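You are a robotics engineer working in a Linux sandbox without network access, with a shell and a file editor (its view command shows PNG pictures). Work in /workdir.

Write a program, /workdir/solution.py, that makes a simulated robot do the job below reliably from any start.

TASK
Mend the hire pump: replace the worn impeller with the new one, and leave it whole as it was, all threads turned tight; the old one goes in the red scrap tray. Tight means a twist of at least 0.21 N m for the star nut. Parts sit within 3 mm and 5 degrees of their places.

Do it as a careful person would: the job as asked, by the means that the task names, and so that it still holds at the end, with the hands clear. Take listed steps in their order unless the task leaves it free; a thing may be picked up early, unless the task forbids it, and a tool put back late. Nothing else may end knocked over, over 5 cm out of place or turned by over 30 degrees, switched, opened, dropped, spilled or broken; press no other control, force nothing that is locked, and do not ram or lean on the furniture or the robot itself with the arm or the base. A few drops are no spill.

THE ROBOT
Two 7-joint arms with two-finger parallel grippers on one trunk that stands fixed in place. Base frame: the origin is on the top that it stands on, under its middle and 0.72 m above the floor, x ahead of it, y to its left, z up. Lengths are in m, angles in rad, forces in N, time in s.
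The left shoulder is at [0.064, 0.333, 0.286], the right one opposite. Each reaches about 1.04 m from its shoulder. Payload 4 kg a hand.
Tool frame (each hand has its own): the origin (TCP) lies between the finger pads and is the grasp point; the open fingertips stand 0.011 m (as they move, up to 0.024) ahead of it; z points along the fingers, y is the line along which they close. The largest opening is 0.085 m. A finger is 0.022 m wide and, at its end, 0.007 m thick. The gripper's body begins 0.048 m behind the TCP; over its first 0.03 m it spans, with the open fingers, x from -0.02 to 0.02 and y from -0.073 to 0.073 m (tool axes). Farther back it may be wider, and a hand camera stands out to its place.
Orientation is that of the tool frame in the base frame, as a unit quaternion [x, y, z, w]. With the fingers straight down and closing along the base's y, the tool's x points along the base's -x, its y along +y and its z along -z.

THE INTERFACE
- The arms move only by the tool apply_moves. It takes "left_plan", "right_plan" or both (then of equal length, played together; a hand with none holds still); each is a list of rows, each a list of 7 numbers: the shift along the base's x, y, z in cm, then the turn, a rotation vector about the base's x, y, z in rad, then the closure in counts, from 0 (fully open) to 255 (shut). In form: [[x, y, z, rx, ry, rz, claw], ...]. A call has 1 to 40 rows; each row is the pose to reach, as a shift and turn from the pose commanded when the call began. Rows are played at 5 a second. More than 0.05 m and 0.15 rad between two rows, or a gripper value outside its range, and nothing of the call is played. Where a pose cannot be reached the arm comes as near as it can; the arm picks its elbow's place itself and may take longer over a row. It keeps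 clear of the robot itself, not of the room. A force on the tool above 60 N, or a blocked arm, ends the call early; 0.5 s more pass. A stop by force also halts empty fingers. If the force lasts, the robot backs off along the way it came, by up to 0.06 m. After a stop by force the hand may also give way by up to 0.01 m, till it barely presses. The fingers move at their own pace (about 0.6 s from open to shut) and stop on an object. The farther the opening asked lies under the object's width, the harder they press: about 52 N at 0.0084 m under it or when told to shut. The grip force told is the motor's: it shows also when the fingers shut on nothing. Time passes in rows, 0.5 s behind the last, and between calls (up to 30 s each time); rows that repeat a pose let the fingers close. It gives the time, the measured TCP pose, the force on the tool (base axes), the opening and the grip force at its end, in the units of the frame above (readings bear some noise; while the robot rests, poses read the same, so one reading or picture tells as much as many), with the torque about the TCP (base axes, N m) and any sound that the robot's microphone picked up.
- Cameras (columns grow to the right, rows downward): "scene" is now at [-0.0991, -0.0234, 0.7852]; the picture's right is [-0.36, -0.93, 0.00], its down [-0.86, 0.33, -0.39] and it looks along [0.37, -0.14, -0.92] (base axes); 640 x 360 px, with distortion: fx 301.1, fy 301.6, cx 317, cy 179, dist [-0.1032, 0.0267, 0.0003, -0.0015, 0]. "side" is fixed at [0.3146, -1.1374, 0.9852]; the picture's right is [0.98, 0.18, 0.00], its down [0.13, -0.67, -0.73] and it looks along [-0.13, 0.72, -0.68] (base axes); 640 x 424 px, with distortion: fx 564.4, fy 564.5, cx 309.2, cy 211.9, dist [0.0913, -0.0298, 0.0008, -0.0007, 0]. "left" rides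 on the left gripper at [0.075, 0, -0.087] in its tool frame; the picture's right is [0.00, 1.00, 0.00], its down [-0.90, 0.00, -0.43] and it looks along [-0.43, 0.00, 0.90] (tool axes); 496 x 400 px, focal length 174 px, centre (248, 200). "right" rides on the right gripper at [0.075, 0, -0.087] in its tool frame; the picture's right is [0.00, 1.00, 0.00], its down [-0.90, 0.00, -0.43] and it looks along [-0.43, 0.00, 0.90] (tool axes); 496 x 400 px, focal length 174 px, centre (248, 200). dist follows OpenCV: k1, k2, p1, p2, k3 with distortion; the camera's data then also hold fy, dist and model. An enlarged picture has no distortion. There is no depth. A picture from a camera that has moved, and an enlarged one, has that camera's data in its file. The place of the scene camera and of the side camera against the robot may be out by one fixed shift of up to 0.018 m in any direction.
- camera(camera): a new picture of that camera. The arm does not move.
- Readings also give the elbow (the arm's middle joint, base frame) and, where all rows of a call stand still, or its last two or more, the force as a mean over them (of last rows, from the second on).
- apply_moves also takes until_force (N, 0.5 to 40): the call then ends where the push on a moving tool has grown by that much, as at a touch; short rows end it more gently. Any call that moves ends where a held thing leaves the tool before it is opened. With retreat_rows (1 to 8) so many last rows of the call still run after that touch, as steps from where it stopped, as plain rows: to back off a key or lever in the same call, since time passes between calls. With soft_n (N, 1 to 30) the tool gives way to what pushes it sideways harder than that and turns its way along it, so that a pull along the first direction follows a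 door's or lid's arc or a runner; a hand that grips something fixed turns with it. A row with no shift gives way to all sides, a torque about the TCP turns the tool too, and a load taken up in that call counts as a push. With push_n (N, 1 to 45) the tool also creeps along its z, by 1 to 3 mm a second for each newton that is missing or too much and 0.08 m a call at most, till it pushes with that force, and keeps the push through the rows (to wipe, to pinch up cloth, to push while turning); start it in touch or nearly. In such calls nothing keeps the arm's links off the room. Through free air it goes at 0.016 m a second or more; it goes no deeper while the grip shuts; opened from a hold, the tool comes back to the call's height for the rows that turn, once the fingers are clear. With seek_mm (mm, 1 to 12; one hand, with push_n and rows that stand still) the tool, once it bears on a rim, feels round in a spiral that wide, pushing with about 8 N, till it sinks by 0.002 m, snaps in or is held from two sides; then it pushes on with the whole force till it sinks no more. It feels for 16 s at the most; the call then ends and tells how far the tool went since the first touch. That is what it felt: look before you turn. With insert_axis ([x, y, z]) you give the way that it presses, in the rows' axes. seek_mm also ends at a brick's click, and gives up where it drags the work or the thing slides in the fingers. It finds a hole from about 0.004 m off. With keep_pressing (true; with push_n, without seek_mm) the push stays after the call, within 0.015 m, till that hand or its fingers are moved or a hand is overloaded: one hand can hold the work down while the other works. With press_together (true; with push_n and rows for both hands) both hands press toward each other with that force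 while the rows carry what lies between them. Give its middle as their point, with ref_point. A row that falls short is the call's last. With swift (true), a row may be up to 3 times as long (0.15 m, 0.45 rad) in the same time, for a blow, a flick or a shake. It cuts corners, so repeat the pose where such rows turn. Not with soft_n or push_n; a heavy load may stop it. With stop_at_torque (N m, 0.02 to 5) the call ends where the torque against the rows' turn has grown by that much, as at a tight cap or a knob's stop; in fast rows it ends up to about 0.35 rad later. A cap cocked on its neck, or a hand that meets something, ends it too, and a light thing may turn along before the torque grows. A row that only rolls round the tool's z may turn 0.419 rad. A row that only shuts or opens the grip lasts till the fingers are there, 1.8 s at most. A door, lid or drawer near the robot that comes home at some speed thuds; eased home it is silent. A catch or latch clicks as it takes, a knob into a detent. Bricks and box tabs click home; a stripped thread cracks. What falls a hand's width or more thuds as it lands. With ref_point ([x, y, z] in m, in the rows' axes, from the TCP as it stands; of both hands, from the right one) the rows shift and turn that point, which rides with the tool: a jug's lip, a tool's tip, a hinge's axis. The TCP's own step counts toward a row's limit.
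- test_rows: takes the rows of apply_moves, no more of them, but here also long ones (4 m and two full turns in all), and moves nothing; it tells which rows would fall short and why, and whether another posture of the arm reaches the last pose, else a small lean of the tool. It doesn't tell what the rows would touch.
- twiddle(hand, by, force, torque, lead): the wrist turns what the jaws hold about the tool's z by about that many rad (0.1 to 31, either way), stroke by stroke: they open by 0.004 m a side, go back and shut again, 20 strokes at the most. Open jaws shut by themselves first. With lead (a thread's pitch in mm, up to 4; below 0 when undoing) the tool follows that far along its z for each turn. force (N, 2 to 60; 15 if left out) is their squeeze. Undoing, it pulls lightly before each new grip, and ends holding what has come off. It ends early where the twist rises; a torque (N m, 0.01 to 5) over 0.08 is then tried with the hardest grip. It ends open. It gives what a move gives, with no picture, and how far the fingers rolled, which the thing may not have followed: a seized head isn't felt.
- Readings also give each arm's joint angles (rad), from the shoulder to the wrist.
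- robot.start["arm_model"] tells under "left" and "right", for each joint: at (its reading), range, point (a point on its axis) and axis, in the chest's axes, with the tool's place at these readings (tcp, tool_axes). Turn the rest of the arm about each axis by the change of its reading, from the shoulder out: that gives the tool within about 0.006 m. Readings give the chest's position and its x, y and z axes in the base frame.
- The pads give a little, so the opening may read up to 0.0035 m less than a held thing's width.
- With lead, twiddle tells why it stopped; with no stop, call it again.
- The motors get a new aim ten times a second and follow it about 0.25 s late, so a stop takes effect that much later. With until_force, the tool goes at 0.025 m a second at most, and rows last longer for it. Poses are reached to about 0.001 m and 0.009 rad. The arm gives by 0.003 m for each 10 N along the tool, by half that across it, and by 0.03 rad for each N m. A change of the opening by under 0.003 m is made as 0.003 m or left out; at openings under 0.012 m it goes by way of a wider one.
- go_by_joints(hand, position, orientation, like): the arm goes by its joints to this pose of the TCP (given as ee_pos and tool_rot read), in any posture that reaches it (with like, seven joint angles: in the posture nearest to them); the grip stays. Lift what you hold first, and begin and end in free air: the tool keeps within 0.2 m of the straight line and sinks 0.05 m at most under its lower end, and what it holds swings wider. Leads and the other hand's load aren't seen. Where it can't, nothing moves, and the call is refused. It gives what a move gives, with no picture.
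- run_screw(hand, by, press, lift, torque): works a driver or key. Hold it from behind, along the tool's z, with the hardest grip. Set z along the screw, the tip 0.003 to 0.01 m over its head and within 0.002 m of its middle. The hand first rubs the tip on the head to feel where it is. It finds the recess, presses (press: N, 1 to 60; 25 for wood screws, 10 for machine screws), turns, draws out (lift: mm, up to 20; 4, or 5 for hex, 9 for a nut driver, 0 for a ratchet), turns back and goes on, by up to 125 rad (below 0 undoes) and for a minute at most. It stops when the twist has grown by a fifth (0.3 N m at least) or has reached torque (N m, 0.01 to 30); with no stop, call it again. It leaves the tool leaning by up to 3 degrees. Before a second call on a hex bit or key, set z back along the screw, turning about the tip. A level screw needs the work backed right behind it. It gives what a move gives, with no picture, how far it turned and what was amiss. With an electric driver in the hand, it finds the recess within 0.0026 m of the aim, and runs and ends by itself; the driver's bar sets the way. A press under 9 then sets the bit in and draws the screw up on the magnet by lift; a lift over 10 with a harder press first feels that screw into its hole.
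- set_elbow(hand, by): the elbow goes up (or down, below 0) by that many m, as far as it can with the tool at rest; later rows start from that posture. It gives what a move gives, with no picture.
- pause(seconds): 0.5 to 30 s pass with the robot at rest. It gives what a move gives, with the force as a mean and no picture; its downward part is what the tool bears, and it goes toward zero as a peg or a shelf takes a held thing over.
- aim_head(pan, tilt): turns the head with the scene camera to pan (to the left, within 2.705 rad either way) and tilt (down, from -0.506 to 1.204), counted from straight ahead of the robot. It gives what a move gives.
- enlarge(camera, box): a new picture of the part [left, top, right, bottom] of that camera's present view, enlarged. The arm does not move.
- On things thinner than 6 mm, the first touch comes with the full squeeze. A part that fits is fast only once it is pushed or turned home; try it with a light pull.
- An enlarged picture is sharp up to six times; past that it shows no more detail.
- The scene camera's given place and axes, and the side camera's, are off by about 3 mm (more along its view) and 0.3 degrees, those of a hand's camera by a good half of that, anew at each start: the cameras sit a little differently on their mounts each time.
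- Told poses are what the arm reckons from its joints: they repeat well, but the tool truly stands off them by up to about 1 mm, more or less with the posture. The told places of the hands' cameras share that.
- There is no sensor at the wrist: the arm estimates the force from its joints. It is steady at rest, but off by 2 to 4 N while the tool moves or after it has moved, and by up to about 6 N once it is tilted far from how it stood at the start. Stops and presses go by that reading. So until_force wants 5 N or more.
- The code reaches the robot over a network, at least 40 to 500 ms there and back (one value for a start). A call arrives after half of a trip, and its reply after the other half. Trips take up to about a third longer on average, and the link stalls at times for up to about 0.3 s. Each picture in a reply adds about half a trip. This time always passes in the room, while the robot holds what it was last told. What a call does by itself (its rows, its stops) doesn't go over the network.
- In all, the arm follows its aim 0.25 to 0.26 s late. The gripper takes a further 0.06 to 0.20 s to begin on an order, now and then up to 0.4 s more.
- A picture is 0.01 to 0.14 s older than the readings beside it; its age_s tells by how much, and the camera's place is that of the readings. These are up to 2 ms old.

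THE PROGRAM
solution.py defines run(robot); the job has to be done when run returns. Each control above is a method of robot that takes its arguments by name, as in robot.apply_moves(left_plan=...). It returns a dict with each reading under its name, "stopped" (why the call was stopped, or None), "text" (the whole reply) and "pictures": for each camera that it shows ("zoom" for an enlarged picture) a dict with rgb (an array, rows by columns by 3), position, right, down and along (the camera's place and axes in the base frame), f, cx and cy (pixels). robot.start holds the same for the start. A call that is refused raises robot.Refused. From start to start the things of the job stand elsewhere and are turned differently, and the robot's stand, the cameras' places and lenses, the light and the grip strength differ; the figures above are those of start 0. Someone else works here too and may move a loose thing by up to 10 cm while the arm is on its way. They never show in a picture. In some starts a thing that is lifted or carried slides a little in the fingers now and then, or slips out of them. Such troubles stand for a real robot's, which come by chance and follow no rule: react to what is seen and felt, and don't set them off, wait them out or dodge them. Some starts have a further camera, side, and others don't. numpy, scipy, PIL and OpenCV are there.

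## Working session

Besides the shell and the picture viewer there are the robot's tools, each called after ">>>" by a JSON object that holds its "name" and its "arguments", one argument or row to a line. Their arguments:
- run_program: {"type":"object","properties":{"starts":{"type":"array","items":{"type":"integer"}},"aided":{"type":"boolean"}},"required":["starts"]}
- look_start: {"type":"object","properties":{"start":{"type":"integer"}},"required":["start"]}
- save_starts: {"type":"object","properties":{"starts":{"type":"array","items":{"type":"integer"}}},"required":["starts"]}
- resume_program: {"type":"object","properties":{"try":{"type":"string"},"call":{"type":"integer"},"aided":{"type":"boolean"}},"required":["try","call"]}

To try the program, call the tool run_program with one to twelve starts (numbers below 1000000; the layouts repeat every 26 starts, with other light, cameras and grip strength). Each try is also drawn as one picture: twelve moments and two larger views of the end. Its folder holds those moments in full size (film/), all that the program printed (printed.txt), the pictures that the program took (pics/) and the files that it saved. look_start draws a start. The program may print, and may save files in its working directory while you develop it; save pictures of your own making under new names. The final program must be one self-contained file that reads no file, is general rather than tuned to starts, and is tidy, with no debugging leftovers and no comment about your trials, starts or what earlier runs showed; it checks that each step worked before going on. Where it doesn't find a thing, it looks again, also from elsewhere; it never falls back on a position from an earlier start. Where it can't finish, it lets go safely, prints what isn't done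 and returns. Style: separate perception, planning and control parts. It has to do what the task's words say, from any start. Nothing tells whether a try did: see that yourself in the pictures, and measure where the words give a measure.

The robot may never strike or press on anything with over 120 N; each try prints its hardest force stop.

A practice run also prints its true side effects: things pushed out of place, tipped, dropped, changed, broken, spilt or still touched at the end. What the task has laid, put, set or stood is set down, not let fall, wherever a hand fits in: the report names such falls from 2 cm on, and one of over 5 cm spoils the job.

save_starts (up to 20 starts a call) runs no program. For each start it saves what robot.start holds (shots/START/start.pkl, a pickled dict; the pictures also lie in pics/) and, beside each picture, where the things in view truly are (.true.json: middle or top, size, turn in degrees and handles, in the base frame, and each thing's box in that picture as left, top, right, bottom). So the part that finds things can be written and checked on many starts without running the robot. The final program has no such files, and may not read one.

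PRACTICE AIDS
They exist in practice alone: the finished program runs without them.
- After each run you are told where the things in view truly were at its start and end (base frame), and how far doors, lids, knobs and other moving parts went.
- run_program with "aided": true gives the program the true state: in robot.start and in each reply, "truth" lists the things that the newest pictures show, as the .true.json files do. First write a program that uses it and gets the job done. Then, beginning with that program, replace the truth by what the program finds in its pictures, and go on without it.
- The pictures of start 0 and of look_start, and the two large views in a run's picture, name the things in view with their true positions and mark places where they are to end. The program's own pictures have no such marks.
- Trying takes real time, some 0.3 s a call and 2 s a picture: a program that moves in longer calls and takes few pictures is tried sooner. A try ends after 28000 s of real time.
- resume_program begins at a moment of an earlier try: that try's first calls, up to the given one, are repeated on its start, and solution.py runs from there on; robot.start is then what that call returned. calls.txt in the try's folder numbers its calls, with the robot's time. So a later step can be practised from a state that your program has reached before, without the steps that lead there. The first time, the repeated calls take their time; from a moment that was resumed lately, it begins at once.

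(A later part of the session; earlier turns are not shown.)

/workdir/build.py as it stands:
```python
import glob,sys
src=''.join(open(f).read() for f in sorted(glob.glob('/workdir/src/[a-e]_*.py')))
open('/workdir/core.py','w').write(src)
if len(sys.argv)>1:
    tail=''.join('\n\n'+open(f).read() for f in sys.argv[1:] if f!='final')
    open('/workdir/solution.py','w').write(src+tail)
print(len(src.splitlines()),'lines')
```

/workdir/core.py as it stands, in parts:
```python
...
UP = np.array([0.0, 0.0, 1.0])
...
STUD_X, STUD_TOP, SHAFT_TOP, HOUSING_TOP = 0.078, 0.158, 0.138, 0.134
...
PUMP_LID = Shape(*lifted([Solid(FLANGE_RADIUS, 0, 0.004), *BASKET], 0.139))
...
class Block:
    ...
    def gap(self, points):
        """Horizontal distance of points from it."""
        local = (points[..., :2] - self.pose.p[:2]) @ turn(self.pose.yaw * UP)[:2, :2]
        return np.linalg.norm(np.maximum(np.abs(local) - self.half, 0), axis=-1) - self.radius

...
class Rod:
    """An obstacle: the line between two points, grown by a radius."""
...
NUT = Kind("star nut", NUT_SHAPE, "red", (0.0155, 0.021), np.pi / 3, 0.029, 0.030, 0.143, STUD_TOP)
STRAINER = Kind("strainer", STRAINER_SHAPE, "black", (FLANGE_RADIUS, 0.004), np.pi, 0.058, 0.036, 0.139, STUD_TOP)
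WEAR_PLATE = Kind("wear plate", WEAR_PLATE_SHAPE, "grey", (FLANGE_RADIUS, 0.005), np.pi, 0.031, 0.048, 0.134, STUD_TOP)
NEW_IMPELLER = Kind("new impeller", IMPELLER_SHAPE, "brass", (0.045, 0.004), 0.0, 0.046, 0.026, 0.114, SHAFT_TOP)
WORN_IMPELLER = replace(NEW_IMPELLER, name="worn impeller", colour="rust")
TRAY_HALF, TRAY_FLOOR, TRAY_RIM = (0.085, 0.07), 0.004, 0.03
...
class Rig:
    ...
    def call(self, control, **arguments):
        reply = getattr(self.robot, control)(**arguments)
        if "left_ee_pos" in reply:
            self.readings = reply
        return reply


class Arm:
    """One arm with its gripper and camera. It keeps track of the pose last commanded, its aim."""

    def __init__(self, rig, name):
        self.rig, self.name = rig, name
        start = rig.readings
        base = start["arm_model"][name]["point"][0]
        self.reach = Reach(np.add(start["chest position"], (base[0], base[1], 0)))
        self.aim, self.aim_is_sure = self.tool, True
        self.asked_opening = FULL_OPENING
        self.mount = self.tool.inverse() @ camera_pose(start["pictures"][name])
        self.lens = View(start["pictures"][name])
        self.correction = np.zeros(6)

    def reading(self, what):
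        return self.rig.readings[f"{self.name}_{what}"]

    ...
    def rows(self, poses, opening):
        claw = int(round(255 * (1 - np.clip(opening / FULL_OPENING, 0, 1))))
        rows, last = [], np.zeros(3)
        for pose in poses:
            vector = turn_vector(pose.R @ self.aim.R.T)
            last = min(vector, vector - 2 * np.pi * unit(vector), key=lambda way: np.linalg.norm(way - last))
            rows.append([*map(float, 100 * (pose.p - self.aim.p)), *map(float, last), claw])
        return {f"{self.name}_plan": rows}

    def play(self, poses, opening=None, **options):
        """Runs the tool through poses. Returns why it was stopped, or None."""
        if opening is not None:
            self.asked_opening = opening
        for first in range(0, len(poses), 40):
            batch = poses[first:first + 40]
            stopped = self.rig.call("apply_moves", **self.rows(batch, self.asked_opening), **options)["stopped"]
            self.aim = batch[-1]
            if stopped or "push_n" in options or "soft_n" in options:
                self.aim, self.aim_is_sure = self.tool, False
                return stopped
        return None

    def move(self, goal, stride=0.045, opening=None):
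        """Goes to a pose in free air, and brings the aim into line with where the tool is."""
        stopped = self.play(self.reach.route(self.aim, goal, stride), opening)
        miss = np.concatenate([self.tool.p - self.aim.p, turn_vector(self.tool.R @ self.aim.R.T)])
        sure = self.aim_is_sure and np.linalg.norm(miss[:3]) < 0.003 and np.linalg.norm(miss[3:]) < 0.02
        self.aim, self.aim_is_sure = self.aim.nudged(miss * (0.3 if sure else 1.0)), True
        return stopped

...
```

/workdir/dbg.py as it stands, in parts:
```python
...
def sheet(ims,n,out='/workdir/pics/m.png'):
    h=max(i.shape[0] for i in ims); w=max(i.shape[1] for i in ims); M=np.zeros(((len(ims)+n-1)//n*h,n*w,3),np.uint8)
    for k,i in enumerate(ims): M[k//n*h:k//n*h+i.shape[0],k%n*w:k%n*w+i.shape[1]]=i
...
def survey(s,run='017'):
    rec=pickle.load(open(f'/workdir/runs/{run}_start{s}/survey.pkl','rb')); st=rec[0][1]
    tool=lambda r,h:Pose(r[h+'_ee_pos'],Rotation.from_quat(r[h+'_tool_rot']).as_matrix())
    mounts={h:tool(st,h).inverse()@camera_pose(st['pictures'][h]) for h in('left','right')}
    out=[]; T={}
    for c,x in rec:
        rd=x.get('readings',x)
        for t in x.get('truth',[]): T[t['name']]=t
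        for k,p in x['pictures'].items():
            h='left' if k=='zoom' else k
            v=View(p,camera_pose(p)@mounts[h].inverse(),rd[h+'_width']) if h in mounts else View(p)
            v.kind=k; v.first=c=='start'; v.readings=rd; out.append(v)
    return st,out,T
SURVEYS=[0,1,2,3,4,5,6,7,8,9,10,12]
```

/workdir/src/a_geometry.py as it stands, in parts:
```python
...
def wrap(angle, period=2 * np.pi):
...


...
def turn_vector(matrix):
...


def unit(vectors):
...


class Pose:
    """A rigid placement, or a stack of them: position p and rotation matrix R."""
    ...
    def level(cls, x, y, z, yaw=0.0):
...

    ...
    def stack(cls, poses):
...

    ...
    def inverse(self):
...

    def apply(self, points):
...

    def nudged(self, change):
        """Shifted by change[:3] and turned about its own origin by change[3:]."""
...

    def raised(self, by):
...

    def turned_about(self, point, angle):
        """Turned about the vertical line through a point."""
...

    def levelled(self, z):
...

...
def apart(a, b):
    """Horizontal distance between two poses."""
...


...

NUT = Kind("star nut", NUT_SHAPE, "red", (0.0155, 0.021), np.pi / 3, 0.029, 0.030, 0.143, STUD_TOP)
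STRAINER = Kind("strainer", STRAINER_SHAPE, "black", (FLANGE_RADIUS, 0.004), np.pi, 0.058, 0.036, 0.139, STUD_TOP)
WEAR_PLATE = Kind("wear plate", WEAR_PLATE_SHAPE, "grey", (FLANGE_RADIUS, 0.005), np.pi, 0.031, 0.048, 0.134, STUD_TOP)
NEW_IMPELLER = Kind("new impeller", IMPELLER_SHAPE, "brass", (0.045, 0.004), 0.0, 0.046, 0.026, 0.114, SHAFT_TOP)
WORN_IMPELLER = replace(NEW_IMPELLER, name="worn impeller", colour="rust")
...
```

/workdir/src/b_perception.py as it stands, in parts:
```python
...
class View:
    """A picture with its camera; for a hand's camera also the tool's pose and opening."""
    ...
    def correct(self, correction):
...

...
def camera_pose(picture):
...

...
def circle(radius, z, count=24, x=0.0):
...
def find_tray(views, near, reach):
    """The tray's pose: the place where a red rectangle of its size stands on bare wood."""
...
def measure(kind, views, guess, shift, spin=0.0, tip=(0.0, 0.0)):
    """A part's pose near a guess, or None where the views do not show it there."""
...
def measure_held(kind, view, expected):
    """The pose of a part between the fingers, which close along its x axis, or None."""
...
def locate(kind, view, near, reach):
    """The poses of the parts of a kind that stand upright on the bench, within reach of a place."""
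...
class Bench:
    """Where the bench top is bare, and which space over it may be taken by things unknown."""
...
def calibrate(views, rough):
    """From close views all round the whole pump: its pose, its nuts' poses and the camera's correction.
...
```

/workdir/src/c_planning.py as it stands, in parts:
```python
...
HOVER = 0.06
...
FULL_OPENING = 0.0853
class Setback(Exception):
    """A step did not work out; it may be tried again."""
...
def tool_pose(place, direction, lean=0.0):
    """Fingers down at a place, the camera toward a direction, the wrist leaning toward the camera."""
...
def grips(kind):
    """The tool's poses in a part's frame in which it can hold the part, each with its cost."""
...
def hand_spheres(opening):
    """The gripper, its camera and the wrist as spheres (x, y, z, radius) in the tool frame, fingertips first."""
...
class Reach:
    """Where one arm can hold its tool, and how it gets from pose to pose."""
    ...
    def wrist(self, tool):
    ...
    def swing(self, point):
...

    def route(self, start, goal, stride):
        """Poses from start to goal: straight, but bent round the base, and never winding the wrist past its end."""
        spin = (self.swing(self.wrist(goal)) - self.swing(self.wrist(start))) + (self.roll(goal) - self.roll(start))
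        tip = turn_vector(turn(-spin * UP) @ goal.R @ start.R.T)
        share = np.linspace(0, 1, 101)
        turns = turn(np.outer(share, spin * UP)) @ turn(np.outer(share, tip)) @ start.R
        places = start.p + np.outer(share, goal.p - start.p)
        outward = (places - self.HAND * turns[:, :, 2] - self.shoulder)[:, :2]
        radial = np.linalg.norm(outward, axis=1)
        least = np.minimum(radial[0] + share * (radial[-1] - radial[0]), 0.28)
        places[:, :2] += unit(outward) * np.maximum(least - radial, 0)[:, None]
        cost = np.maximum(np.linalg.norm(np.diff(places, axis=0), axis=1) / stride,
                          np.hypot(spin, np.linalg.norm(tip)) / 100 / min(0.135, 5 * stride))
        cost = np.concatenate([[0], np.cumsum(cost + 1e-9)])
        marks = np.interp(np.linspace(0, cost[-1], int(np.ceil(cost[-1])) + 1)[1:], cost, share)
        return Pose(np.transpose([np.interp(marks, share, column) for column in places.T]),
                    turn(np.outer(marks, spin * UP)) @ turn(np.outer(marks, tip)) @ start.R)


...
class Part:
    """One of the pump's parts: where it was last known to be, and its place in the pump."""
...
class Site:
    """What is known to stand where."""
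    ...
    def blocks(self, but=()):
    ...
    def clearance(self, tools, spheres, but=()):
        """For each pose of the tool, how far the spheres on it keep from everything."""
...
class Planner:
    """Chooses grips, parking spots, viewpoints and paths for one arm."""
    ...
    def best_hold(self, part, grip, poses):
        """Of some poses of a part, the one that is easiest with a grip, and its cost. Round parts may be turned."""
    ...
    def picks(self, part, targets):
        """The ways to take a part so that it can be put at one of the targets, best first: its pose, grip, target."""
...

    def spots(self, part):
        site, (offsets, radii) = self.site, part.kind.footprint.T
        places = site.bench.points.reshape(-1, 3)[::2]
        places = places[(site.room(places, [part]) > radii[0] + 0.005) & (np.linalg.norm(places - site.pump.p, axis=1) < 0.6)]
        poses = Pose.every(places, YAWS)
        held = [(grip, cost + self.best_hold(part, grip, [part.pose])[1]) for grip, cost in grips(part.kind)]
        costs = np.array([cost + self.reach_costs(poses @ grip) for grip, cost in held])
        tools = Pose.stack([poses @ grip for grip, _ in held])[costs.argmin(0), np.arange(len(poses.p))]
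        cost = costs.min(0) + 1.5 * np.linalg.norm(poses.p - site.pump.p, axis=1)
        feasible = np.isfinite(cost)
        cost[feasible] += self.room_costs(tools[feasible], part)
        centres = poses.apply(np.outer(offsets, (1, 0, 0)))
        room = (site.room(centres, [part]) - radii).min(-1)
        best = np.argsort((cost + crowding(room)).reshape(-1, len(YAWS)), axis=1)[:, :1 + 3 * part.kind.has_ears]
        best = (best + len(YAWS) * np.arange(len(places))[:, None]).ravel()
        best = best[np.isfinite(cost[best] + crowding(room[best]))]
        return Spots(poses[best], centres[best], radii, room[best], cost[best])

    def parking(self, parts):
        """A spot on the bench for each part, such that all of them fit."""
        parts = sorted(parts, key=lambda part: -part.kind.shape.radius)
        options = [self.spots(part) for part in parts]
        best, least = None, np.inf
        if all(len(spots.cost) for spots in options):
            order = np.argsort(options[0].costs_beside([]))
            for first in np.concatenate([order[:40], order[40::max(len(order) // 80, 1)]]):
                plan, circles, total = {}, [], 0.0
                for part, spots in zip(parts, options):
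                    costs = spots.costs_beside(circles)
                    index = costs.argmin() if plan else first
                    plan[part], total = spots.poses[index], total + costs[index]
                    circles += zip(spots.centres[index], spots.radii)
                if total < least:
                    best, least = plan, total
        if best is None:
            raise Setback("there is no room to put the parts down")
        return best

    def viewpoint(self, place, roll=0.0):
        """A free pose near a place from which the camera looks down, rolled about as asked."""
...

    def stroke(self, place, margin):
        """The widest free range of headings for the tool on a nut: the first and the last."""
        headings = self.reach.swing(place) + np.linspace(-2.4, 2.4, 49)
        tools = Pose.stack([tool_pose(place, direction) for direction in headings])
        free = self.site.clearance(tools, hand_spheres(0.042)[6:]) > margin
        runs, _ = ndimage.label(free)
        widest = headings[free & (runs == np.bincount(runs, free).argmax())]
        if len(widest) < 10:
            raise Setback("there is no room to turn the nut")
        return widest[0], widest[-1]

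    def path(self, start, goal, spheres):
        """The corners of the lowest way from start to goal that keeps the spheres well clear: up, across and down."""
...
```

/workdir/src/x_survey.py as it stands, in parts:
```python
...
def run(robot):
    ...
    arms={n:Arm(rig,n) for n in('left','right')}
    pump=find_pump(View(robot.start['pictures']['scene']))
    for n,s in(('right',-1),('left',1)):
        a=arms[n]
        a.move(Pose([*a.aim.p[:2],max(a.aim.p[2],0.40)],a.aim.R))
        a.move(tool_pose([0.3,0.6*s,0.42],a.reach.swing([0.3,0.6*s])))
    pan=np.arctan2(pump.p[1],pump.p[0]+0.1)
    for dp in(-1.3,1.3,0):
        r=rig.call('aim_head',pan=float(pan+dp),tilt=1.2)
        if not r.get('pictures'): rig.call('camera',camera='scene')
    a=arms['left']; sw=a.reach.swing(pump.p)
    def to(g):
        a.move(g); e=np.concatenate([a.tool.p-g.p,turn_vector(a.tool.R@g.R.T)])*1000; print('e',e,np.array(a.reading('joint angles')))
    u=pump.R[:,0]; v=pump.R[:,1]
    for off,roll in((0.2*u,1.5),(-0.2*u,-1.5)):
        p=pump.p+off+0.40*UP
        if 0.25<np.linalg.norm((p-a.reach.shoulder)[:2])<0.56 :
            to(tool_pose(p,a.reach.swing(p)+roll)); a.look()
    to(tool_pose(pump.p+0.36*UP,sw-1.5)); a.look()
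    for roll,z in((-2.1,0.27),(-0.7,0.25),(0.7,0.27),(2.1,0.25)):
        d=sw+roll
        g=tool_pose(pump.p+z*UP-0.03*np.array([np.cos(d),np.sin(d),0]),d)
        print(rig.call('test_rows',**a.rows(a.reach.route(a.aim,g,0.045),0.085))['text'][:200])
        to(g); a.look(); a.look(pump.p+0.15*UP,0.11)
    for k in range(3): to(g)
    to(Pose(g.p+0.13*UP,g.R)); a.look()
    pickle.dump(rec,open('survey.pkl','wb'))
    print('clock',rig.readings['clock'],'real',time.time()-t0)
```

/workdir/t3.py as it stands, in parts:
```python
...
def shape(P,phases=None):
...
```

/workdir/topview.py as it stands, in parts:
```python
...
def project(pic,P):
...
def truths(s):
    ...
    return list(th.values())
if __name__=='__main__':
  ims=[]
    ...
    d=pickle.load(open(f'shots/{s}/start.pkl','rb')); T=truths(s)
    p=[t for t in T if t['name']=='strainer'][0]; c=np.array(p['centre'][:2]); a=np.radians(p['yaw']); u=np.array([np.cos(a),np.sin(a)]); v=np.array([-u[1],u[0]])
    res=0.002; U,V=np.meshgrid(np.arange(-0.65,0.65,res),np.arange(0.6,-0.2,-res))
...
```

```bash
cd /workdir && cat > src/d_control.py <<'E'


# =================================================================== control

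class Rig:
    """The robot, with its latest readings and the sounds heard."""

    def __init__(self, robot):
        self.robot, self.readings, self.sounds = robot, robot.start, ""

    def call(self, control, **arguments):
        try:
            reply = getattr(self.robot, control)(**arguments)
        except self.robot.Refused as refusal:
            raise Setback(f"{control} was refused: {refusal}") from refusal
        if "left_ee_pos" in reply:
            self.readings = reply
        self.sounds += " ".join(line for line in reply["text"].splitlines() if line.startswith("heard"))
        return reply

    def look(self, pan):
        self.call("aim_head", pan=float(np.clip(pan, -2.7, 2.7)), tilt=1.2)
        return View(self.call("camera", camera="scene")["pictures"]["scene"])


class Slip(Setback):
    """What was held has left the fingers."""


class Arm:
    """One arm with its gripper and camera. It keeps track of the pose last commanded, its aim."""

    def __init__(self, rig, name):
        self.rig, self.name = rig, name
        start = rig.readings
        base = start["arm_model"][name]["point"][0]
        self.reach = Reach(np.add(start["chest position"], (base[0], base[1], 0)))
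        self.aim, self.aim_is_sure = self.tool, True
        self.asked_opening, self.held_width = FULL_OPENING, 0.0
        self.mount = self.tool.inverse() @ camera_pose(start["pictures"][name])
        self.lens = View(start["pictures"][name])
        self.correction = np.zeros(6)

    def reading(self, what):
        return self.rig.readings[f"{self.name}_{what}"]

    @property
    def tool(self):
        return Pose(self.reading("ee_pos"), Rotation.from_quat(self.reading("tool_rot")).as_matrix())

    @property
    def opening(self):
        return self.reading("width")

    @property
    def links(self):
        joints = self.reach.shoulder, self.reading("elbow"), self.reach.wrist(self.tool), self.tool.p
        return [Rod(start, end, radius) for start, end, radius in zip(joints, joints[1:], (0.055, 0.055, 0.09))]

    def rows(self, poses):
        claw = int(round(255 * (1 - np.clip(self.asked_opening / FULL_OPENING, 0, 1))))
        rows, last = [], np.zeros(3)
        for pose in poses:
            vector = turn_vector(pose.R @ self.aim.R.T)
            last = min(vector, vector - 2 * np.pi * unit(vector), key=lambda way: np.linalg.norm(way - last))
            rows.append([*map(float, 100 * (pose.p - self.aim.p)), *map(float, last), claw])
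        return {f"{self.name}_plan": rows}

    def can_reach(self, poses):
        """Whether the arm itself says that it can go through these poses."""
        rows = [row for start, goal in zip([self.aim, *poses], poses) for row in self.reach.route(start, goal, 0.15, 0.5)]
        return "fall short" not in self.rig.call("test_rows", **self.rows(rows[:40]))["text"]

    def play(self, poses, **options):
        """Runs the tool through poses. Returns why it was stopped, or None."""
        poses, stopped = list(poses), None
        while poses and not stopped:
            batch, poses = poses[:40], poses[40:]
            stopped = self.rig.call("apply_moves", **self.rows(batch), **options)["stopped"]
            self.aim = batch[-1]
            if stopped or "push_n" in options:
                self.aim, self.aim_is_sure = self.tool, False
        if self.opening < self.held_width - 0.008:
            self.held_width = 0.0
            raise Slip("it slipped out of the fingers")
        return stopped

    def move(self, goal, stride=0.045):
        """Goes to a pose in free air, and brings the aim into line with where the tool is."""
        stopped = self.play(self.reach.route(self.aim, goal, stride))
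        miss = np.concatenate([self.tool.p - self.aim.p, turn_vector(self.tool.R @ self.aim.R.T)])
        off, turned = np.linalg.norm(miss.reshape(2, 3), axis=1)
        sure = self.aim_is_sure and off < 0.003 and turned < 0.02
        self.aim, self.aim_is_sure = self.aim.nudged(miss * (0.3 if sure else 1.0)), True
        if stopped or off > 0.008 or turned > 0.06:
            raise Setback(stopped or "the arm fell short")

    def probe(self, z, force, stride=0.003):
        """Goes straight up or down toward a height until the force grows by so much; returns whether it did."""
        start, was_sure = self.aim, self.aim_is_sure
        rises = np.linspace(0, z - start.p[2], int(abs(z - start.p[2]) / stride) + 2)[1:]
        touched = bool(self.play([start.raised(rise) for rise in rises], until_force=force))
        if touched:
            self.aim, self.aim_is_sure = start.raised(self.tool.p[2] - start.p[2]), was_sure
        return touched

    def seek(self, force, width):
        """Feels round under a downward push until the held part sinks."""
        self.play([self.aim] * 2, push_n=force, seek_mm=width, insert_axis=[0, 0, -1])

    def roll(self, angle, rise=0.0, axis=None, **options):
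        """Turns the tool about the vertical through itself or through a point; returns the angle turned."""
        start, step = self.aim, 0.4 if axis is None else 0.14
        axis = start.p if axis is None else axis
        shares = np.linspace(0, 1, int(abs(angle) / step) + 2)[1:]
        self.play([start.turned_about(axis, share * angle).raised(share * rise) for share in shares], **options)
        return self.reach.roll(self.aim) - self.reach.roll(start)

    def open(self, opening):
        self.asked_opening, self.held_width = opening, 0.0
        self.play([self.aim])

    def grip(self, width):
        """Shuts the fingers on something of this width."""
        self.open(0.0)
        if abs(self.opening - width + 0.001) > 0.005:
            raise Slip("the fingers did not close on it")
        self.held_width = self.opening

    def look(self, points=None):
        """A picture of the hand's camera, enlarged round some points if they are given."""
        if points is None:
            picture = self.rig.call("camera", camera=self.name)["pictures"][self.name]
        else:
            self.lens.camera = self.tool @ self.mount
            size = np.array(self.lens.rgb.shape[1::-1])
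            pixels = self.lens.project(points)
            half = size / 2 * np.clip(((np.ptp(pixels, axis=0) + 45) / size).max(), 1 / 5, 1)
            middle = np.clip((pixels.min(0) + pixels.max(0)) / 2, half, size - half)
            box = [int(round(edge)) for edge in (*(middle - half), *(middle + half))]
            picture = self.rig.call("enlarge", camera=self.name, box=box)["pictures"]["zoom"]
        return View(picture, camera_pose(picture) @ self.mount.inverse(), self.opening, self.correction)


class Hand:
    """What one arm does with the pump's parts. Each skill checks its own outcome and raises a Setback if it failed."""
    PITCH, THREAD, TIGHT = 0.001, 0.006, 0.26

    def __init__(self, arm, site):
        self.arm, self.site, self.planner = arm, site, Planner(site, arm.reach)
        self.part = self.grip = None  # the part in the fingers, and the tool's pose in that part's frame

    # ---- getting about and looking

    def travel(self, goal, opening=None):
        spheres = hand_spheres(max(self.arm.opening, opening or 0))
        if self.part:
            rim = self.grip.inverse().apply(self.part.kind.shape.points[::7])
            spheres = np.vstack([spheres, np.column_stack([rim, np.zeros(len(rim))])])
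        corners = self.planner.path(self.arm.aim, goal, spheres)
        if opening is not None:
            self.arm.asked_opening = opening
        for corner in corners:
            self.arm.move(corner, 0.03 if self.part else 0.045)

    def look_from(self, place, roll=0.0):
        self.travel(self.planner.viewpoint(place, roll), FULL_OPENING)
        return self.arm.look()

    def sight(self, part, shift=0.012):
        """Whether a part shows close to where it should be; if so, its pose is brought up to date."""
        view = self.arm.look(part.pose.apply(part.kind.shape.points))
        pose = measure(part.kind, [view], part.pose, (shift, shift, 0), np.pi if part.kind is NUT else 0.3)
        part.pose = pose or part.pose
        return pose is not None

    def find(self, part):
        """Searches the bench for a part, first near where it was."""
        rounds = [self.site.pump.apply((x, y, 0.34)) for x, y in ((0.25, 0), (-0.25, 0), (0, 0.2), (0.4, 0.2), (-0.4, 0.2))]
        for place in [part.pose.levelled(0.2).p] + rounds:
            view = self.look_from(place)
            found = [pose for pose in locate(part.kind, view, self.arm.aim.levelled(0).p, place[2])
                     if not any(other.where == "bench" and other is not part and apart(other.pose, pose) < 0.02
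                                for other in self.site.parts)]
            if found:
                pose = min(found, key=partial(apart, part.pose))
                part.pose, part.where = Pose.level(*pose.p, part.pose.yaw + wrap(pose.yaw - part.pose.yaw, np.pi)), "bench"
                return
        raise Setback(f"the {part.kind.name} is nowhere to be seen")

    # ---- taking and putting

    def choose(self, part, targets):
        for source, grip, target in self.planner.picks(part, targets)[:8]:
            here, there = source @ grip, target @ grip
            high = here.raised(max(HOVER, 0.2 - here.p[2]))
            if self.arm.can_reach([high, here, high, there.raised(HOVER), there]):
                return source, grip, target
        raise Setback(f"the {part.kind.name} is out of reach")

    def take(self, part, targets):
        """Grips a part so that it can go to one of the targets, and lifts it. Returns that target."""
        for _ in range(4):
            if part.where == "lost":
                self.find(part)
            source, grip, target = self.choose(part, targets)
            self.travel((source @ grip).raised(HOVER), part.kind.grip_width + 0.022)
            if part.where != "pump" and not self.sight(part):
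                part.where = "lost"
            elif apart(source, part.pose) < 0.01:
                break
        else:
            raise Setback(f"the {part.kind.name} does not stay where it was seen")
        source = part.pose if part.kind.has_ears else Pose(part.pose.p, source.R)
        self.arm.move((source @ grip).raised(0.03))
        if self.arm.probe((source @ grip).p[2], 10, 0.005):
            raise Setback(f"the fingers met something over the {part.kind.name}")
        self.close_on(part, source)
        self.lift(0.012 + (part.kind.entry - part.pose.p[2] if part.where == "pump" else 0))
        return target

    def close_on(self, part, pose):
        self.part = part
        self.arm.grip(part.kind.grip_width)
        self.grip = pose.inverse() @ self.arm.aim

    def lift(self, by):
        self.part.where = "hand"
        self.arm.move(self.arm.aim.raised(by), 0.003)

    @property
    def held_pose(self):
        return self.arm.tool @ self.grip.inverse()

    def check_hold(self):
        """Measures how the part now lies in the fingers."""
        view = self.arm.look(self.held_pose.apply(self.part.kind.shape.points))
        pose = measure_held(self.part.kind, view, view.tool @ self.grip.inverse())
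        if pose is not None:
            self.grip = pose.inverse() @ view.tool
        return pose is not None

    def bring_over(self, target, height):
        """Carries the part to a height over a pose, and lines it up with that pose as it lies in the fingers."""
        self.travel(target.raised(height) @ self.grip)
        self.check_hold()
        self.arm.move(target.raised(height) @ self.grip)

    def settle(self, target):
        """Lowers the part until it bears; returns how high over the target it has stopped."""
        for force in (6, 8):
            self.arm.probe((target @ self.grip).p[2] - 0.006, force)
            if self.held_pose.p[2] - target.p[2] < 0.004:
                break
        return self.held_pose.p[2] - target.p[2]

    def release(self, where, z):
        part, self.part = self.part, None
        part.pose, part.where = self.held_pose.levelled(z), where
        self.arm.open(part.kind.grip_width + 0.014)
        self.arm.move(self.arm.aim.raised(HOVER), 0.015)
        return part

    def put_down(self, target, where="bench"):
        self.bring_over(target, 0.035)
        if self.settle(target) > 0.005:
            raise Setback("something is in the way")
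        part = self.release(where, target.p[2])
        if not self.sight(part):
            part.where = "lost"
            raise Setback(f"the {part.kind.name} is not where it was put")

    def recover(self, setback):
        """Brings the hand back to free air and empty, with what it holds put down on the bench."""
        if self.part and isinstance(setback, Slip):
            if self.part.where == "hand":
                self.part.pose = self.held_pose
            self.part.where, self.part = "pump" if self.part.where == "pump" else "lost", None
        if self.part and self.part.where == "hand":
            self.arm.move(self.arm.aim.raised(0.03), 0.005)
            self.put_down(self.planner.parking([self.part], self.grip)[self.part])
        else:
            self.part = None
            self.arm.open(min(self.arm.opening + 0.014, FULL_OPENING))
            self.arm.move(self.arm.aim.raised(np.clip(0.25 - self.arm.aim.p[2], 0, HOVER)), 0.015)

    # ---- fitting

    def insert(self, target):
        """Lowers the held part over its studs or shaft until it rests at the target."""
        kind = self.part.kind
        for _ in range(3):
            self.bring_over(target, kind.entry - target.p[2] + 0.012)
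            if self.settle(target) > 0.0045:
                self.arm.seek(8, 4)
            pose = self.held_pose
            if pose.p[2] - target.p[2] < 0.0045 and apart(pose, target) < 0.005:
                return
            self.arm.move(self.arm.aim.raised(kind.entry + 0.012 - pose.p[2]), 0.005)
        raise Setback(f"the {kind.name} does not go on")

    def check_seat(self, part):
        """Looks whether a part that was let go lies in its place."""
        part.pose = Pose(part.home.p, part.pose.R)
        twist = self.sight(part, 0.008) and wrap(part.pose.yaw - part.home.yaw, np.pi) * part.kind.has_ears
        if twist is False or abs(twist) > 0.05 or apart(part.pose, part.home) > 0.0025:
            raise Setback(f"the {part.kind.name} does not sit in its place")
        part.pose = part.home

    def press_home(self, part):
        """Presses on a part's middle with shut fingers until it snaps in."""
        top = part.home.raised(part.kind.shape.height + 0.024 - part.kind.grip_height)
        upright, _ = next(grips(part.kind))
        tool = self.planner.best_hold(part, upright, [top])[0] @ upright
        self.travel(tool.raised(0.03))
        self.arm.open(0.0)
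        self.arm.probe(tool.p[2] - 0.006, 8)
        start, self.arm.rig.sounds = self.arm.aim, ""
        while "snap" not in self.arm.rig.sounds and self.arm.reading("force")[2] < 48 and start.p[2] - self.arm.aim.p[2] < 0.03:
            if self.arm.play([self.arm.aim.raised(-0.002)]):
                break
        self.arm.play([start])
        self.arm.move(start.raised(0.03))
        if "snap" not in self.arm.rig.sounds:
            raise Setback(f"the {part.kind.name} did not snap home")

    # ---- the star nuts

    def nut_tool(self, nut, direction):
        return tool_pose((*nut.home.p[:2], nut.pose.p[2] + NUT.grip_height), direction)

    def free_stroke(self, nut):
        """The headings between which the hand can turn a nut, in the order that undoes it."""
        for margin in (0.015, 0.03, 0.045):
            ends = self.planner.stroke(nut.home.p + NUT.grip_height * UP, margin)
            tools = [self.nut_tool(nut, direction) for direction in np.linspace(*ends, 5)]
            if self.arm.can_reach([tools[0].raised(HOVER), *tools]):
                return ends
        raise Setback("the arm cannot turn the nut")

    def regrip(self, nut, direction):
        """Takes a new hold on a nut that sits on its stud."""
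        tool = self.nut_tool(nut, direction)
        if apart(self.arm.aim, tool) > 0.006 or self.arm.aim.p[2] > tool.p[2] + 0.01:
            self.travel(tool.raised(HOVER), 0.044)
            self.arm.move(tool.raised(0.025))
            if self.arm.probe(tool.p[2], 10, 0.005):
                raise Setback("the fingers met something over the nut")
        else:
            self.arm.open(0.044)
            self.arm.roll(self.arm.reach.roll(tool) - self.arm.reach.roll(self.arm.aim))
            self.arm.move(tool)
        self.close_on(nut, Pose.level(*nut.home.p[:2], nut.pose.p[2], direction - np.pi / 2))

    def wind(self, nut, direction, **options):
        """Turns the gripped nut until the hand has a heading, following the thread."""
        angle = wrap(direction - self.arm.reach.swing(nut.home.p)) - self.arm.reach.roll(self.arm.aim)
        rise = np.clip(nut.pose.p[2] + self.PITCH * angle / (2 * np.pi), NUT.seat, NUT.seat + self.THREAD) - nut.pose.p[2]
        turned = self.arm.roll(angle, rise, **options)
        nut.pose = nut.pose.raised(rise * turned / angle)
        return abs(turned)

    def comes_off(self):
        """Pulls lightly on the gripped nut; if it stays, the hand goes back."""
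        start = self.arm.aim
        self.arm.probe(start.p[2] + 0.006, 8, 0.001)
        if self.arm.tool.p[2] - start.p[2] > 0.004:
            return True
        self.arm.play([start])
        return False

    def unscrew(self, nut):
        """Undoes a nut and lifts it off its stud."""
        first, last = self.free_stroke(nut)
        turned = 0.0
        while turned < 12 * 2 * np.pi:
            self.regrip(nut, first)
            turned += self.wind(nut, last)
            if nut.pose.p[2] > NUT.seat + self.THREAD / 2 and self.comes_off():
                return self.lift(NUT.entry + 0.012 - self.held_pose.p[2])
        raise Setback("the nut does not come off")

    def start_nut(self, nut):
        """Takes a loose nut, sets it on its stud and turns it until the thread holds it."""
        last, first = self.free_stroke(nut)
        self.take(nut, [nut.home])
        target = Pose.level(*nut.home.p[:2], NUT.seat + self.THREAD, first - np.pi / 2)
        for _ in range(3):
            self.insert(target)
            nut.pose = target
            self.wind(nut, last, axis=nut.home.p)
            if not self.comes_off():
                nut.where = "pump"
                return
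            self.lift(NUT.entry + 0.012 - self.held_pose.p[2])
        raise Setback("the nut does not catch its thread")

    def tighten(self, nut):
        """Runs a nut down its stud until it takes a tight twist, as felt when the fingers let go of it."""
        last, first = self.free_stroke(nut)
        turned = 0.0
        while turned < 9 * 2 * np.pi:
            self.regrip(nut, first)
            turned += self.wind(nut, last, stop_at_torque=0.4)
            twist = self.arm.reading("moment")[2]
            self.arm.open(0.044)
            self.part = None
            if nut.pose.p[2] < NUT.seat + 0.0015 and twist - self.arm.reading("moment")[2] > self.TIGHT:
                nut.pose = nut.home
                return self.arm.move(self.arm.aim.raised(HOVER), 0.015)
        raise Setback("the nut does not get tight")
E
cat > src/e_job.py <<'E'


# =================================================================== the job

class Job:
    """The repair, step by step. Each step begins with an empty hand and can be tried again after a setback."""
    ATTEMPTS = 5

    def __init__(self, robot):
        self.rig = Rig(robot)
        self.arms = [Arm(self.rig, name) for name in ("left", "right")]
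        self.site = Site([arm.reach.shoulder for arm in self.arms])
        self.hand = Hand(self.arms[0], self.site)
        self.nuts = [Part(NUT, Pose(), Pose(), "pump") for _ in range(2)]
        self.strainer, self.wear_plate, self.worn = (Part(kind, Pose(), Pose(), "pump")
                                                     for kind in (STRAINER, WEAR_PLATE, WORN_IMPELLER))
        self.new = Part(NEW_IMPELLER, Pose(), Pose(), "lost")
        self.cover = [*self.nuts, self.strainer, self.wear_plate]

    def steps(self):
        return [("find the pump", self.find_pump), ("survey the bench", self.survey),
                *[(f"take off the {part.kind.name}", partial(self.strip, part)) for part in self.cover],
                ("put the worn impeller in the scrap tray", self.scrap),
                ("fit the new impeller", partial(self.fit, self.new)),
                ("press the new impeller home", lambda: self.hand.press_home(self.new)),
                *[(f"refit the {part.kind.name}", partial(self.fit, part)) for part in (self.wear_plate, self.strainer)],
                *[("screw a star nut tight", partial(self.screw_on, nut)) for nut in self.nuts],
                ("take the hand away", self.withdraw)]

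    def run(self):
        steps = self.steps()
        for index, (name, step) in enumerate(steps):
            if not self.attempt(name, step):
                self.give_up()
                print("Not done:", "; ".join(name for name, _ in steps[index:]))
                return
        print("The pump has its new impeller and is whole and tight; the worn one lies in the scrap tray.")

    def attempt(self, name, step):
        setback = None
        for _ in range(self.ATTEMPTS):
            try:
                if setback:
                    self.hand.recover(setback)
                step()
                return True
            except Setback as error:
                setback = error
                print(f"Setback in trying to {name}: {error}")
        return False

    def give_up(self):
        """Lets go of what the hand holds, without letting it fall, and takes the hand away."""
        try:
            self.hand.recover(None)
            self.withdraw()
        except Setback as error:
            print(f"The hand could not be cleared: {error}")

    def rest(self, arm):
        """Takes an arm up and out to its own side."""
        arm.move(arm.aim.raised(max(0.4 - arm.aim.p[2], 0)))
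        outward = 1.35 * np.sign(arm.reach.shoulder[1])
        arm.move(tool_pose(arm.reach.shoulder + (0.31 * np.cos(outward), 0.31 * np.sin(outward), 0.15), outward))

    def find_pump(self):
        """Finds the pump from the head, and chooses the arm that can work on it."""
        for arm in self.arms:
            self.rest(arm)
        first = View(self.rig.robot.start["pictures"]["scene"])
        self.site.pump = pump = find_pump(first) or next(filter(None, (find_pump(self.rig.look(pan)) for pan in (0, -1, 1))), None)
        if pump is None:
            raise Setback("the pump is not to be seen")
        studs = pump.apply([(-STUD_X, 0, 0), (STUD_X, 0, 0)])
        spans = [np.linalg.norm((studs - arm.reach.shoulder)[:, :2], axis=1) for arm in self.arms]
        worker = int(np.argmin([np.maximum(abs(span - 0.455).max(), 0.2) for span in spans]))
        self.hand, self.site.idle_arm = Hand(self.arms[worker], self.site), self.arms[1 - worker].links

    def survey(self):
        """Maps the bench, measures the pump and calibrates the hand's camera on it."""
        site, hand, arm = self.site, self.hand, self.hand.arm
        pan = np.arctan2(site.pump.p[1], site.pump.p[0] + 0.1)
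        far = [self.rig.look(pan + side) for side in (-1.2, 1.2, 0)]
        near = [hand.look_from(site.pump.apply((x, 0, 0.38)), roll) for x, roll in ((0.25, 1.5), (-0.2, -1.5), (0, -1.5))]
        site.bench = Bench(far + near, site.blocks(), site.pump)
        close = []
        for roll, z in ((-2.1, 0.27), (-0.7, 0.25), (0.7, 0.27), (2.1, 0.25)):
            direction = arm.reach.swing(site.pump.p) + roll
            hand.travel(hand.planner.clear_above(tool_pose(site.pump.p + z * UP, direction) @ Pose((-0.03, 0, 0))))
            near.append(arm.look())
            close.append(arm.look(site.pump.apply(circle(0.1, 0.15))))
        measured = calibrate(close, site.pump)
        if measured is None:
            raise Setback("the close views do not bear the pump out")
        shift = measured[0].p - fit(PUMP_LID, far[-1:], site.pump, (0.008, 0.008, 0))[0].p
        site.pump, nut_poses, arm.correction = measured
        for view in far:
            view.correct(np.array([*shift @ view.told.R, 0, 0, 0]))
        for view in near:
            view.correct(arm.correction)
        self.place_parts(nut_poses, near + far)
        site.bench = Bench(far + near, site.blocks(), site.pump)

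    def place_parts(self, nut_poses, views):
        site = self.site
        for part in (self.strainer, self.wear_plate, self.worn, self.new):
            part.pose = part.home = site.pump.raised(part.kind.seat)
        for nut, side in zip(self.nuts, (-1, 1)):
            nut.pose = nut.home = site.pump @ Pose((side * STUD_X, 0, NUT.seat))
        site.parts = [*self.cover, self.worn, self.new]
        site.tray = find_tray(views[:3] + views[-1:], site.pump.p, 0.5)
        if site.tray is None:
            raise Setback("the scrap tray is not to be seen")
        sightings = (locate(NEW_IMPELLER, view, site.pump.p, 0.6) for view in views)
        found = next(filter(None, sightings), None)
        if found:
            self.new.pose, self.new.where = found[0], "bench"
        else:
            self.hand.find(self.new)

    def strip(self, part):
        """Takes a part of the cover off the pump and parks it on the bench."""
        if part.where == "lost":
            self.hand.find(part)
        if part.where == "pump":
            spot = self.hand.planner.parking([other for other in self.cover if other.where == "pump"])[part]
            if part.kind is NUT:
                self.hand.unscrew(part)
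                spot = self.hand.planner.best_hold(part, self.hand.grip, [spot])[0]
            else:
                spot = self.hand.take(part, [spot])
            self.hand.put_down(spot)

    def tray_spots(self):
        return [self.site.tray @ Pose((x, 0, TRAY_FLOOR)) for x in (0, -0.018, 0.018)]

    def scrap(self):
        hand = self.hand
        target = hand.take(self.worn, self.tray_spots())
        hand.travel(target.raised(0.1) @ hand.grip)
        self.site.tray = find_tray([hand.arm.look()], self.site.tray.p, 0.15) or self.site.tray
        hand.put_down(hand.planner.best_hold(self.worn, hand.grip, self.tray_spots())[0], "tray")

    def fit(self, part):
        self.hand.insert(self.hand.take(part, [part.home]))
        self.hand.check_seat(self.hand.release("pump", part.kind.seat))

    def screw_on(self, nut):
        if nut.where != "pump":
            self.hand.start_nut(nut)
        self.hand.tighten(nut)

    def withdraw(self):
        self.hand.look_from(self.site.pump.p + 0.36 * UP)


def run(robot):
    Job(robot).run()
E
python3 - <<'E'
f='/workdir/src/c_planning.py'; s=open(f).read()
s=s.replace('''    def route(self, start, goal, stride):''','''    def route(self, start, goal, stride, step=0.135):''')
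s=s.replace("/ 100 / min(0.135, 5 * stride))","/ 100 / step)")
s=s.replace('''    def spots(self, part):''','''    def spots(self, part, grip=None):''')
s=s.replace('''        held = [(grip, cost + self.best_hold(part, grip, [part.pose])[1]) for grip, cost in grips(part.kind)]
''','''        held = [(grip, 0.0)] if grip else [(way, cost + self.best_hold(part, way, [part.pose])[1]) for way, cost in grips(part.kind)]
''')
s=s.replace('''    def parking(self, parts):
        """A spot on the bench for each part, such that all of them fit."""''','''    def parking(self, parts, grip=None):
        """A spot on the bench for each part, such that all of them fit; a part in the hand has its grip."""''')
s=s.replace("options = [self.spots(part) for part in parts]","options = [self.spots(part, grip) for part in parts]")
s=s.replace('''    def stroke(self, place, margin):''','''    def clear_above(self, tool):
        """The pose, raised as far as the open hand needs to be clear."""
        tools = Pose.stack([tool.raised(rise) for rise in np.arange(0, 0.1, 0.02)])
        return tools[np.minimum(self.site.clearance(tools, hand_spheres(FULL_OPENING)), 0.015).argmax()]

    def stroke(self, place, margin):''')
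open(f,'w').write(s)
E
python3 build.py
cat > t9.py <<'E'
from dbg import *
from topview import truths
import time,sys
ims=[]
def mksite(s):
    st,V,T=survey(s); Z=[v for v in V if v.kind=='zoom']
    rough=find_pump(V[0]); pump,nuts,c=calibrate(Z,rough)
    H=[v for v in V if v.kind=='left' and not v.first]; S=[v for v in V if v.kind=='scene' and not v.first]
    for v in H: v.correct(c)
    seen,sup=fit(PUMP_LID,[S[-1]],rough,(.008,.008,0)); sh=pump.p-seen.p
    for v in S: v.correct(np.array([*(sh@v.told.R),0,0,0]))
    class R: start=st; Refused=ValueError
    j=Job(R); j.site.pump=pump
    j.site.idle_arm=[Rod((.06,-.33,.286),(.06,-.33,.7),.055),Rod((.06,-.33,.7),(.128,-.63,.745),.055),Rod((.128,-.63,.745),(.128,-.63,.436),.09)]
    j.hand.find=lambda p:print('NOT FOUND')
    j.place_parts(nuts,H+S); j.site.bench=Bench(S+H,j.site.blocks(),pump)
    for t in truths(s): T.setdefault(t['name'],t)
    return j,T
def draw(j,T,plan,text):
    b=j.site.bench
    hgt=(b.taken*np.arange(1,b.taken.shape[2]+1)).max(-1)
    im=np.zeros(hgt.shape+(3,),np.uint8); im[b.bare]=(200,170,130); im[hgt>0]=cv2.applyColorMap((hgt*8).astype(np.uint8),cv2.COLORMAP_JET)[:,:,::-1][hgt>0]
    im[np.min([k.gap(b.points) for k in j.site.blocks()],0)<=0]=(90,90,90)
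    K=3.4; im=cv2.resize(im[::-1,::-1],None,fx=K,fy=K,interpolation=cv2.INTER_NEAREST); px=lambda q:(int((.905-q[1])*100*K),int((.905-q[0])*100*K))
    for part,P in plan.items():
        for x,r in part.kind.footprint: cv2.circle(im,px(P.apply([x,0,0])),int(r*100*K),{'star nut':(255,0,0),'strainer':(0,0,0),'wear plate':(255,255,255)}[part.kind.name],2)
    im=im[50:460,70:560].copy(); cv2.putText(im,text,(5,20),0,.6,(255,255,255),1); return im
def lean(g): return round(float(np.degrees(np.arccos(np.clip(-g.R[2,2],-1,1)))))
if __name__=='__main__':
  for s in SURVEYS:
    j,T=mksite(s); P=j.hand.planner; t0=time.time()
    print(s,'imp err',np.round((j.new.pose.p-T['new impeller']['centre'])[:2]*1000,1),end=' ')
    try: plan=P.parking(j.cover)
    except Setback as e: print(e); plan={}
    t1=time.time()
    L=[]
    for part,tg in [(p,[plan[p]]) for p in (j.strainer,j.wear_plate) if plan]+[(j.worn,j.tray_spots()),(j.new,[j.new.home])]:
        w=P.picks(part,tg); L.append((len(w),lean(w[0][1]) if w else None))
    print('t %.1f %.1f'%(t1-t0,time.time()-t1),L,'stroke',[round(np.ptp(P.stroke(n.home.p+.029*UP,.015)),1) for n in j.nuts])
    ims.append(draw(j,T,plan,str(s)))
  sheet(ims,4)
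E
python3 t9.py
```

```text
1519 lines
0 imp err [-1.9  0.3] t 0.7 0.1 [(3, 9), (5, 0), (2, 17), (4, 17)] stroke [np.float64(2.8), np.float64(4.8)]
1 imp err [0.7 0.4] t 0.5 0.1 [(3, 9), (2, 0), (4, 26), (4, 17)] stroke [np.float64(2.8), np.float64(4.8)]
2 imp err [0.1 0.4] t 0.8 0.1 [(4, 0), (6, 0), (4, 17), (4, 17)] stroke [np.float64(2.8), np.float64(4.8)]
3 imp err [-0.5 -0.6] t 0.6 0.1 [(7, 0), (6, 0), (4, 17), (4, 17)] stroke [np.float64(4.8), np.float64(4.8)]
4 imp err [-0.6  0.8] t 0.6 0.1 [(2, 0), (4, 0), (4, 17), (4, 17)] stroke [np.float64(2.8), np.float64(4.8)]
5 imp err [-1.2 -0.2] t 0.6 0.1 [(3, 9), (5, 0), (4, 17), (4, 17)] stroke [np.float64(2.8), np.float64(4.8)]
6 imp err [-0.5 -2.5] t 0.5 0.1 [(2, 17), (7, 0), (4, 17), (3, 26)] stroke [np.float64(4.8), np.float64(3.3)]
7 imp err [-1.4 -0.1] t 0.6 0.1 [(5, 0), (10, 0), (4, 17), (4, 17)] stroke [np.float64(4.8), np.float64(4.8)]
8 imp err [ 0.1 -1.2] t 0.7 0.1 [(9, 0), (8, 0), (4, 17), (4, 17)] stroke [np.float64(4.8), np.float64(4.8)]
9 imp err [ 0.5 -0.3] t 0.9 0.1 [(10, 0), (4, 0), (4, 17), (0, None)] stroke [np.float64(0.9), np.float64(3.5)]
10 imp err [ 2.9 -1.5] t 0.8 0.1 [(1, 17), (2, 17), (3, 17), (4, 17)] stroke [np.float64(2.0), np.float64(1.8)]
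12 imp err [0.2 3.6] t 0.7 0.1 [(4, 0), (6, 0), (4, 17), (0, None)] stroke [np.float64(4.8), np.float64(4.8)]
```

View /workdir/pics/m.png

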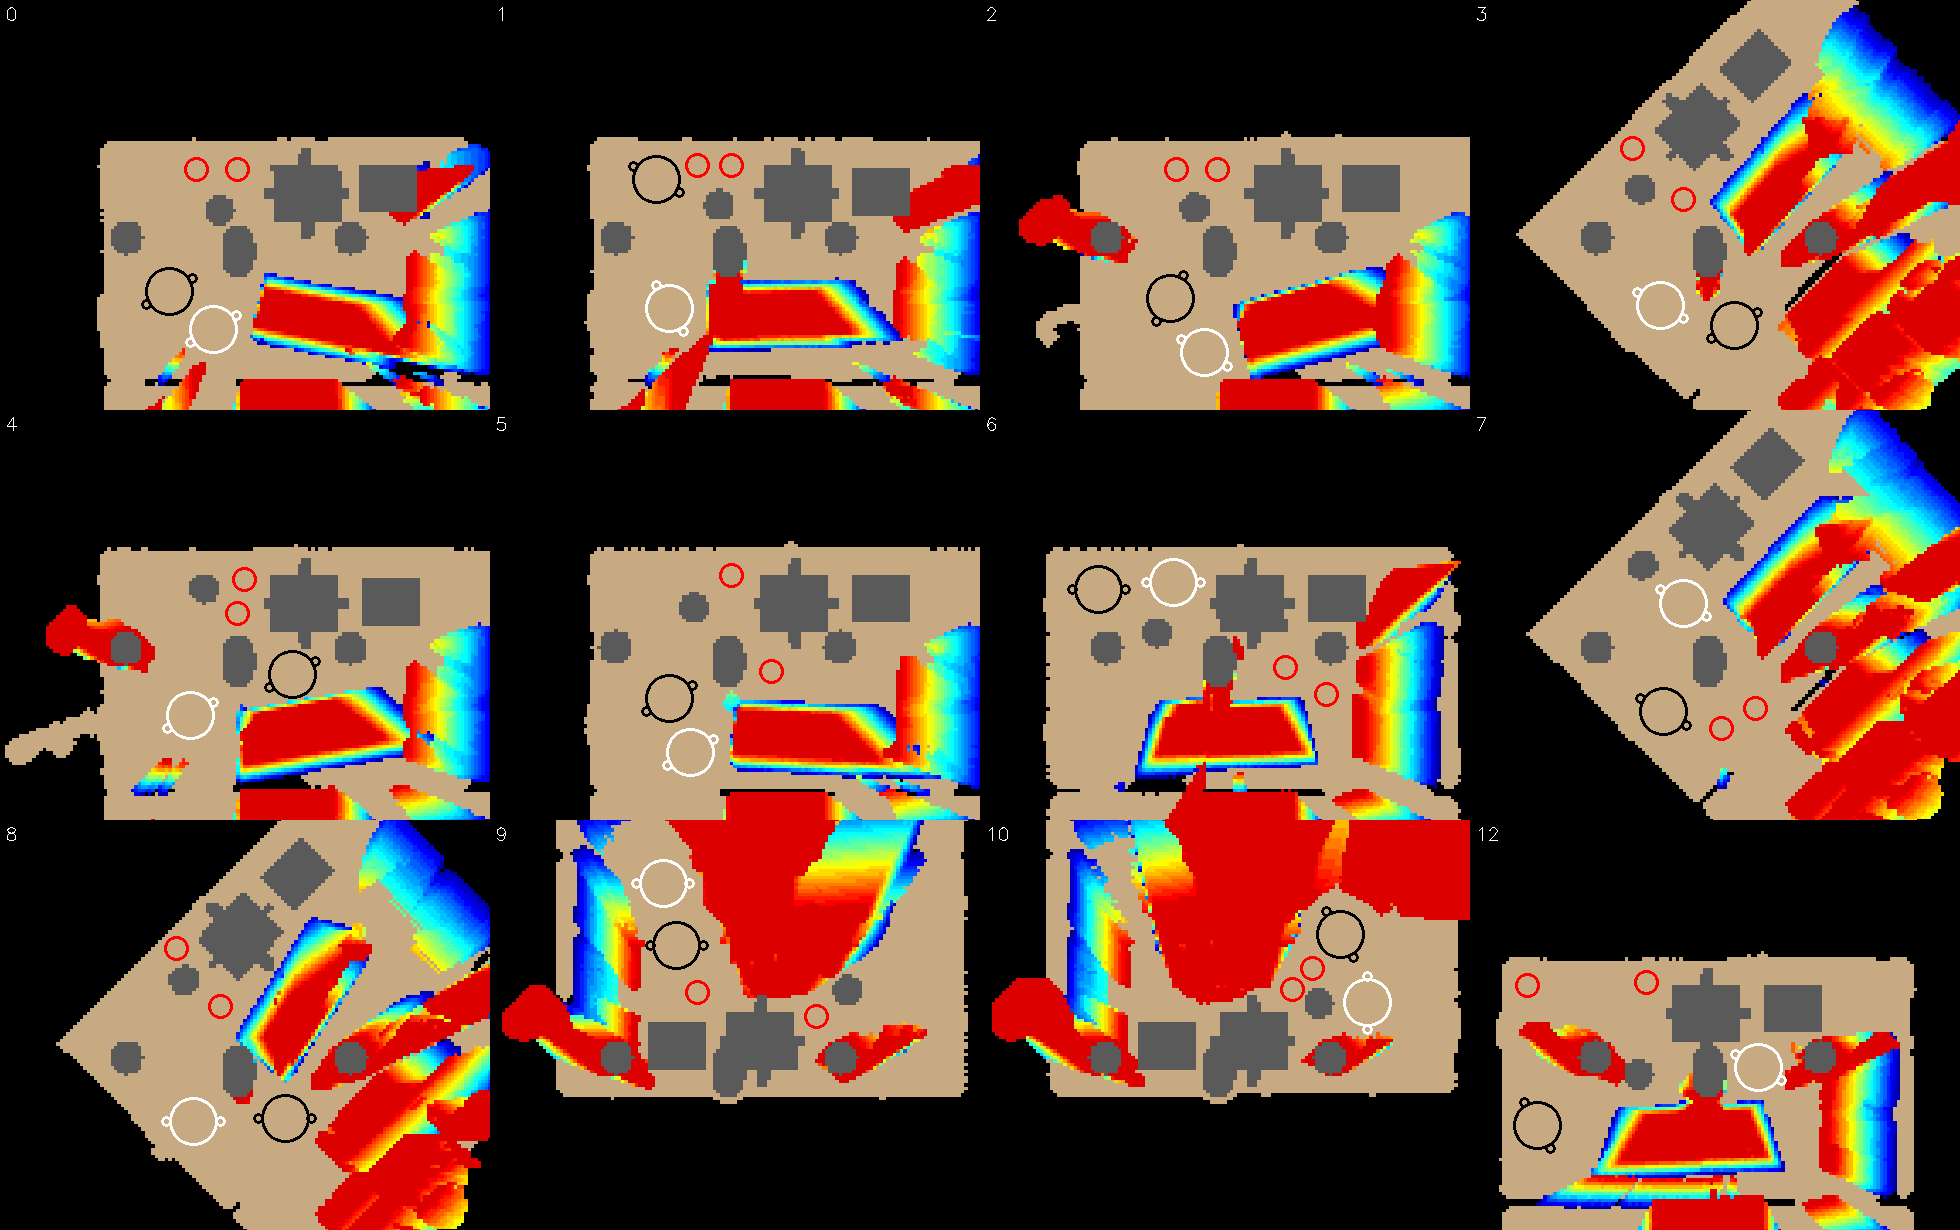

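```bash
cd /workdir && wc -l src/*.py core.py
```

```text
   255 src/a_geometry.py
   435 src/b_perception.py
   260 src/c_planning.py
   411 src/d_control.py
   158 src/e_job.py
    40 src/x_survey.py
  1519 core.py
  3078 total
```

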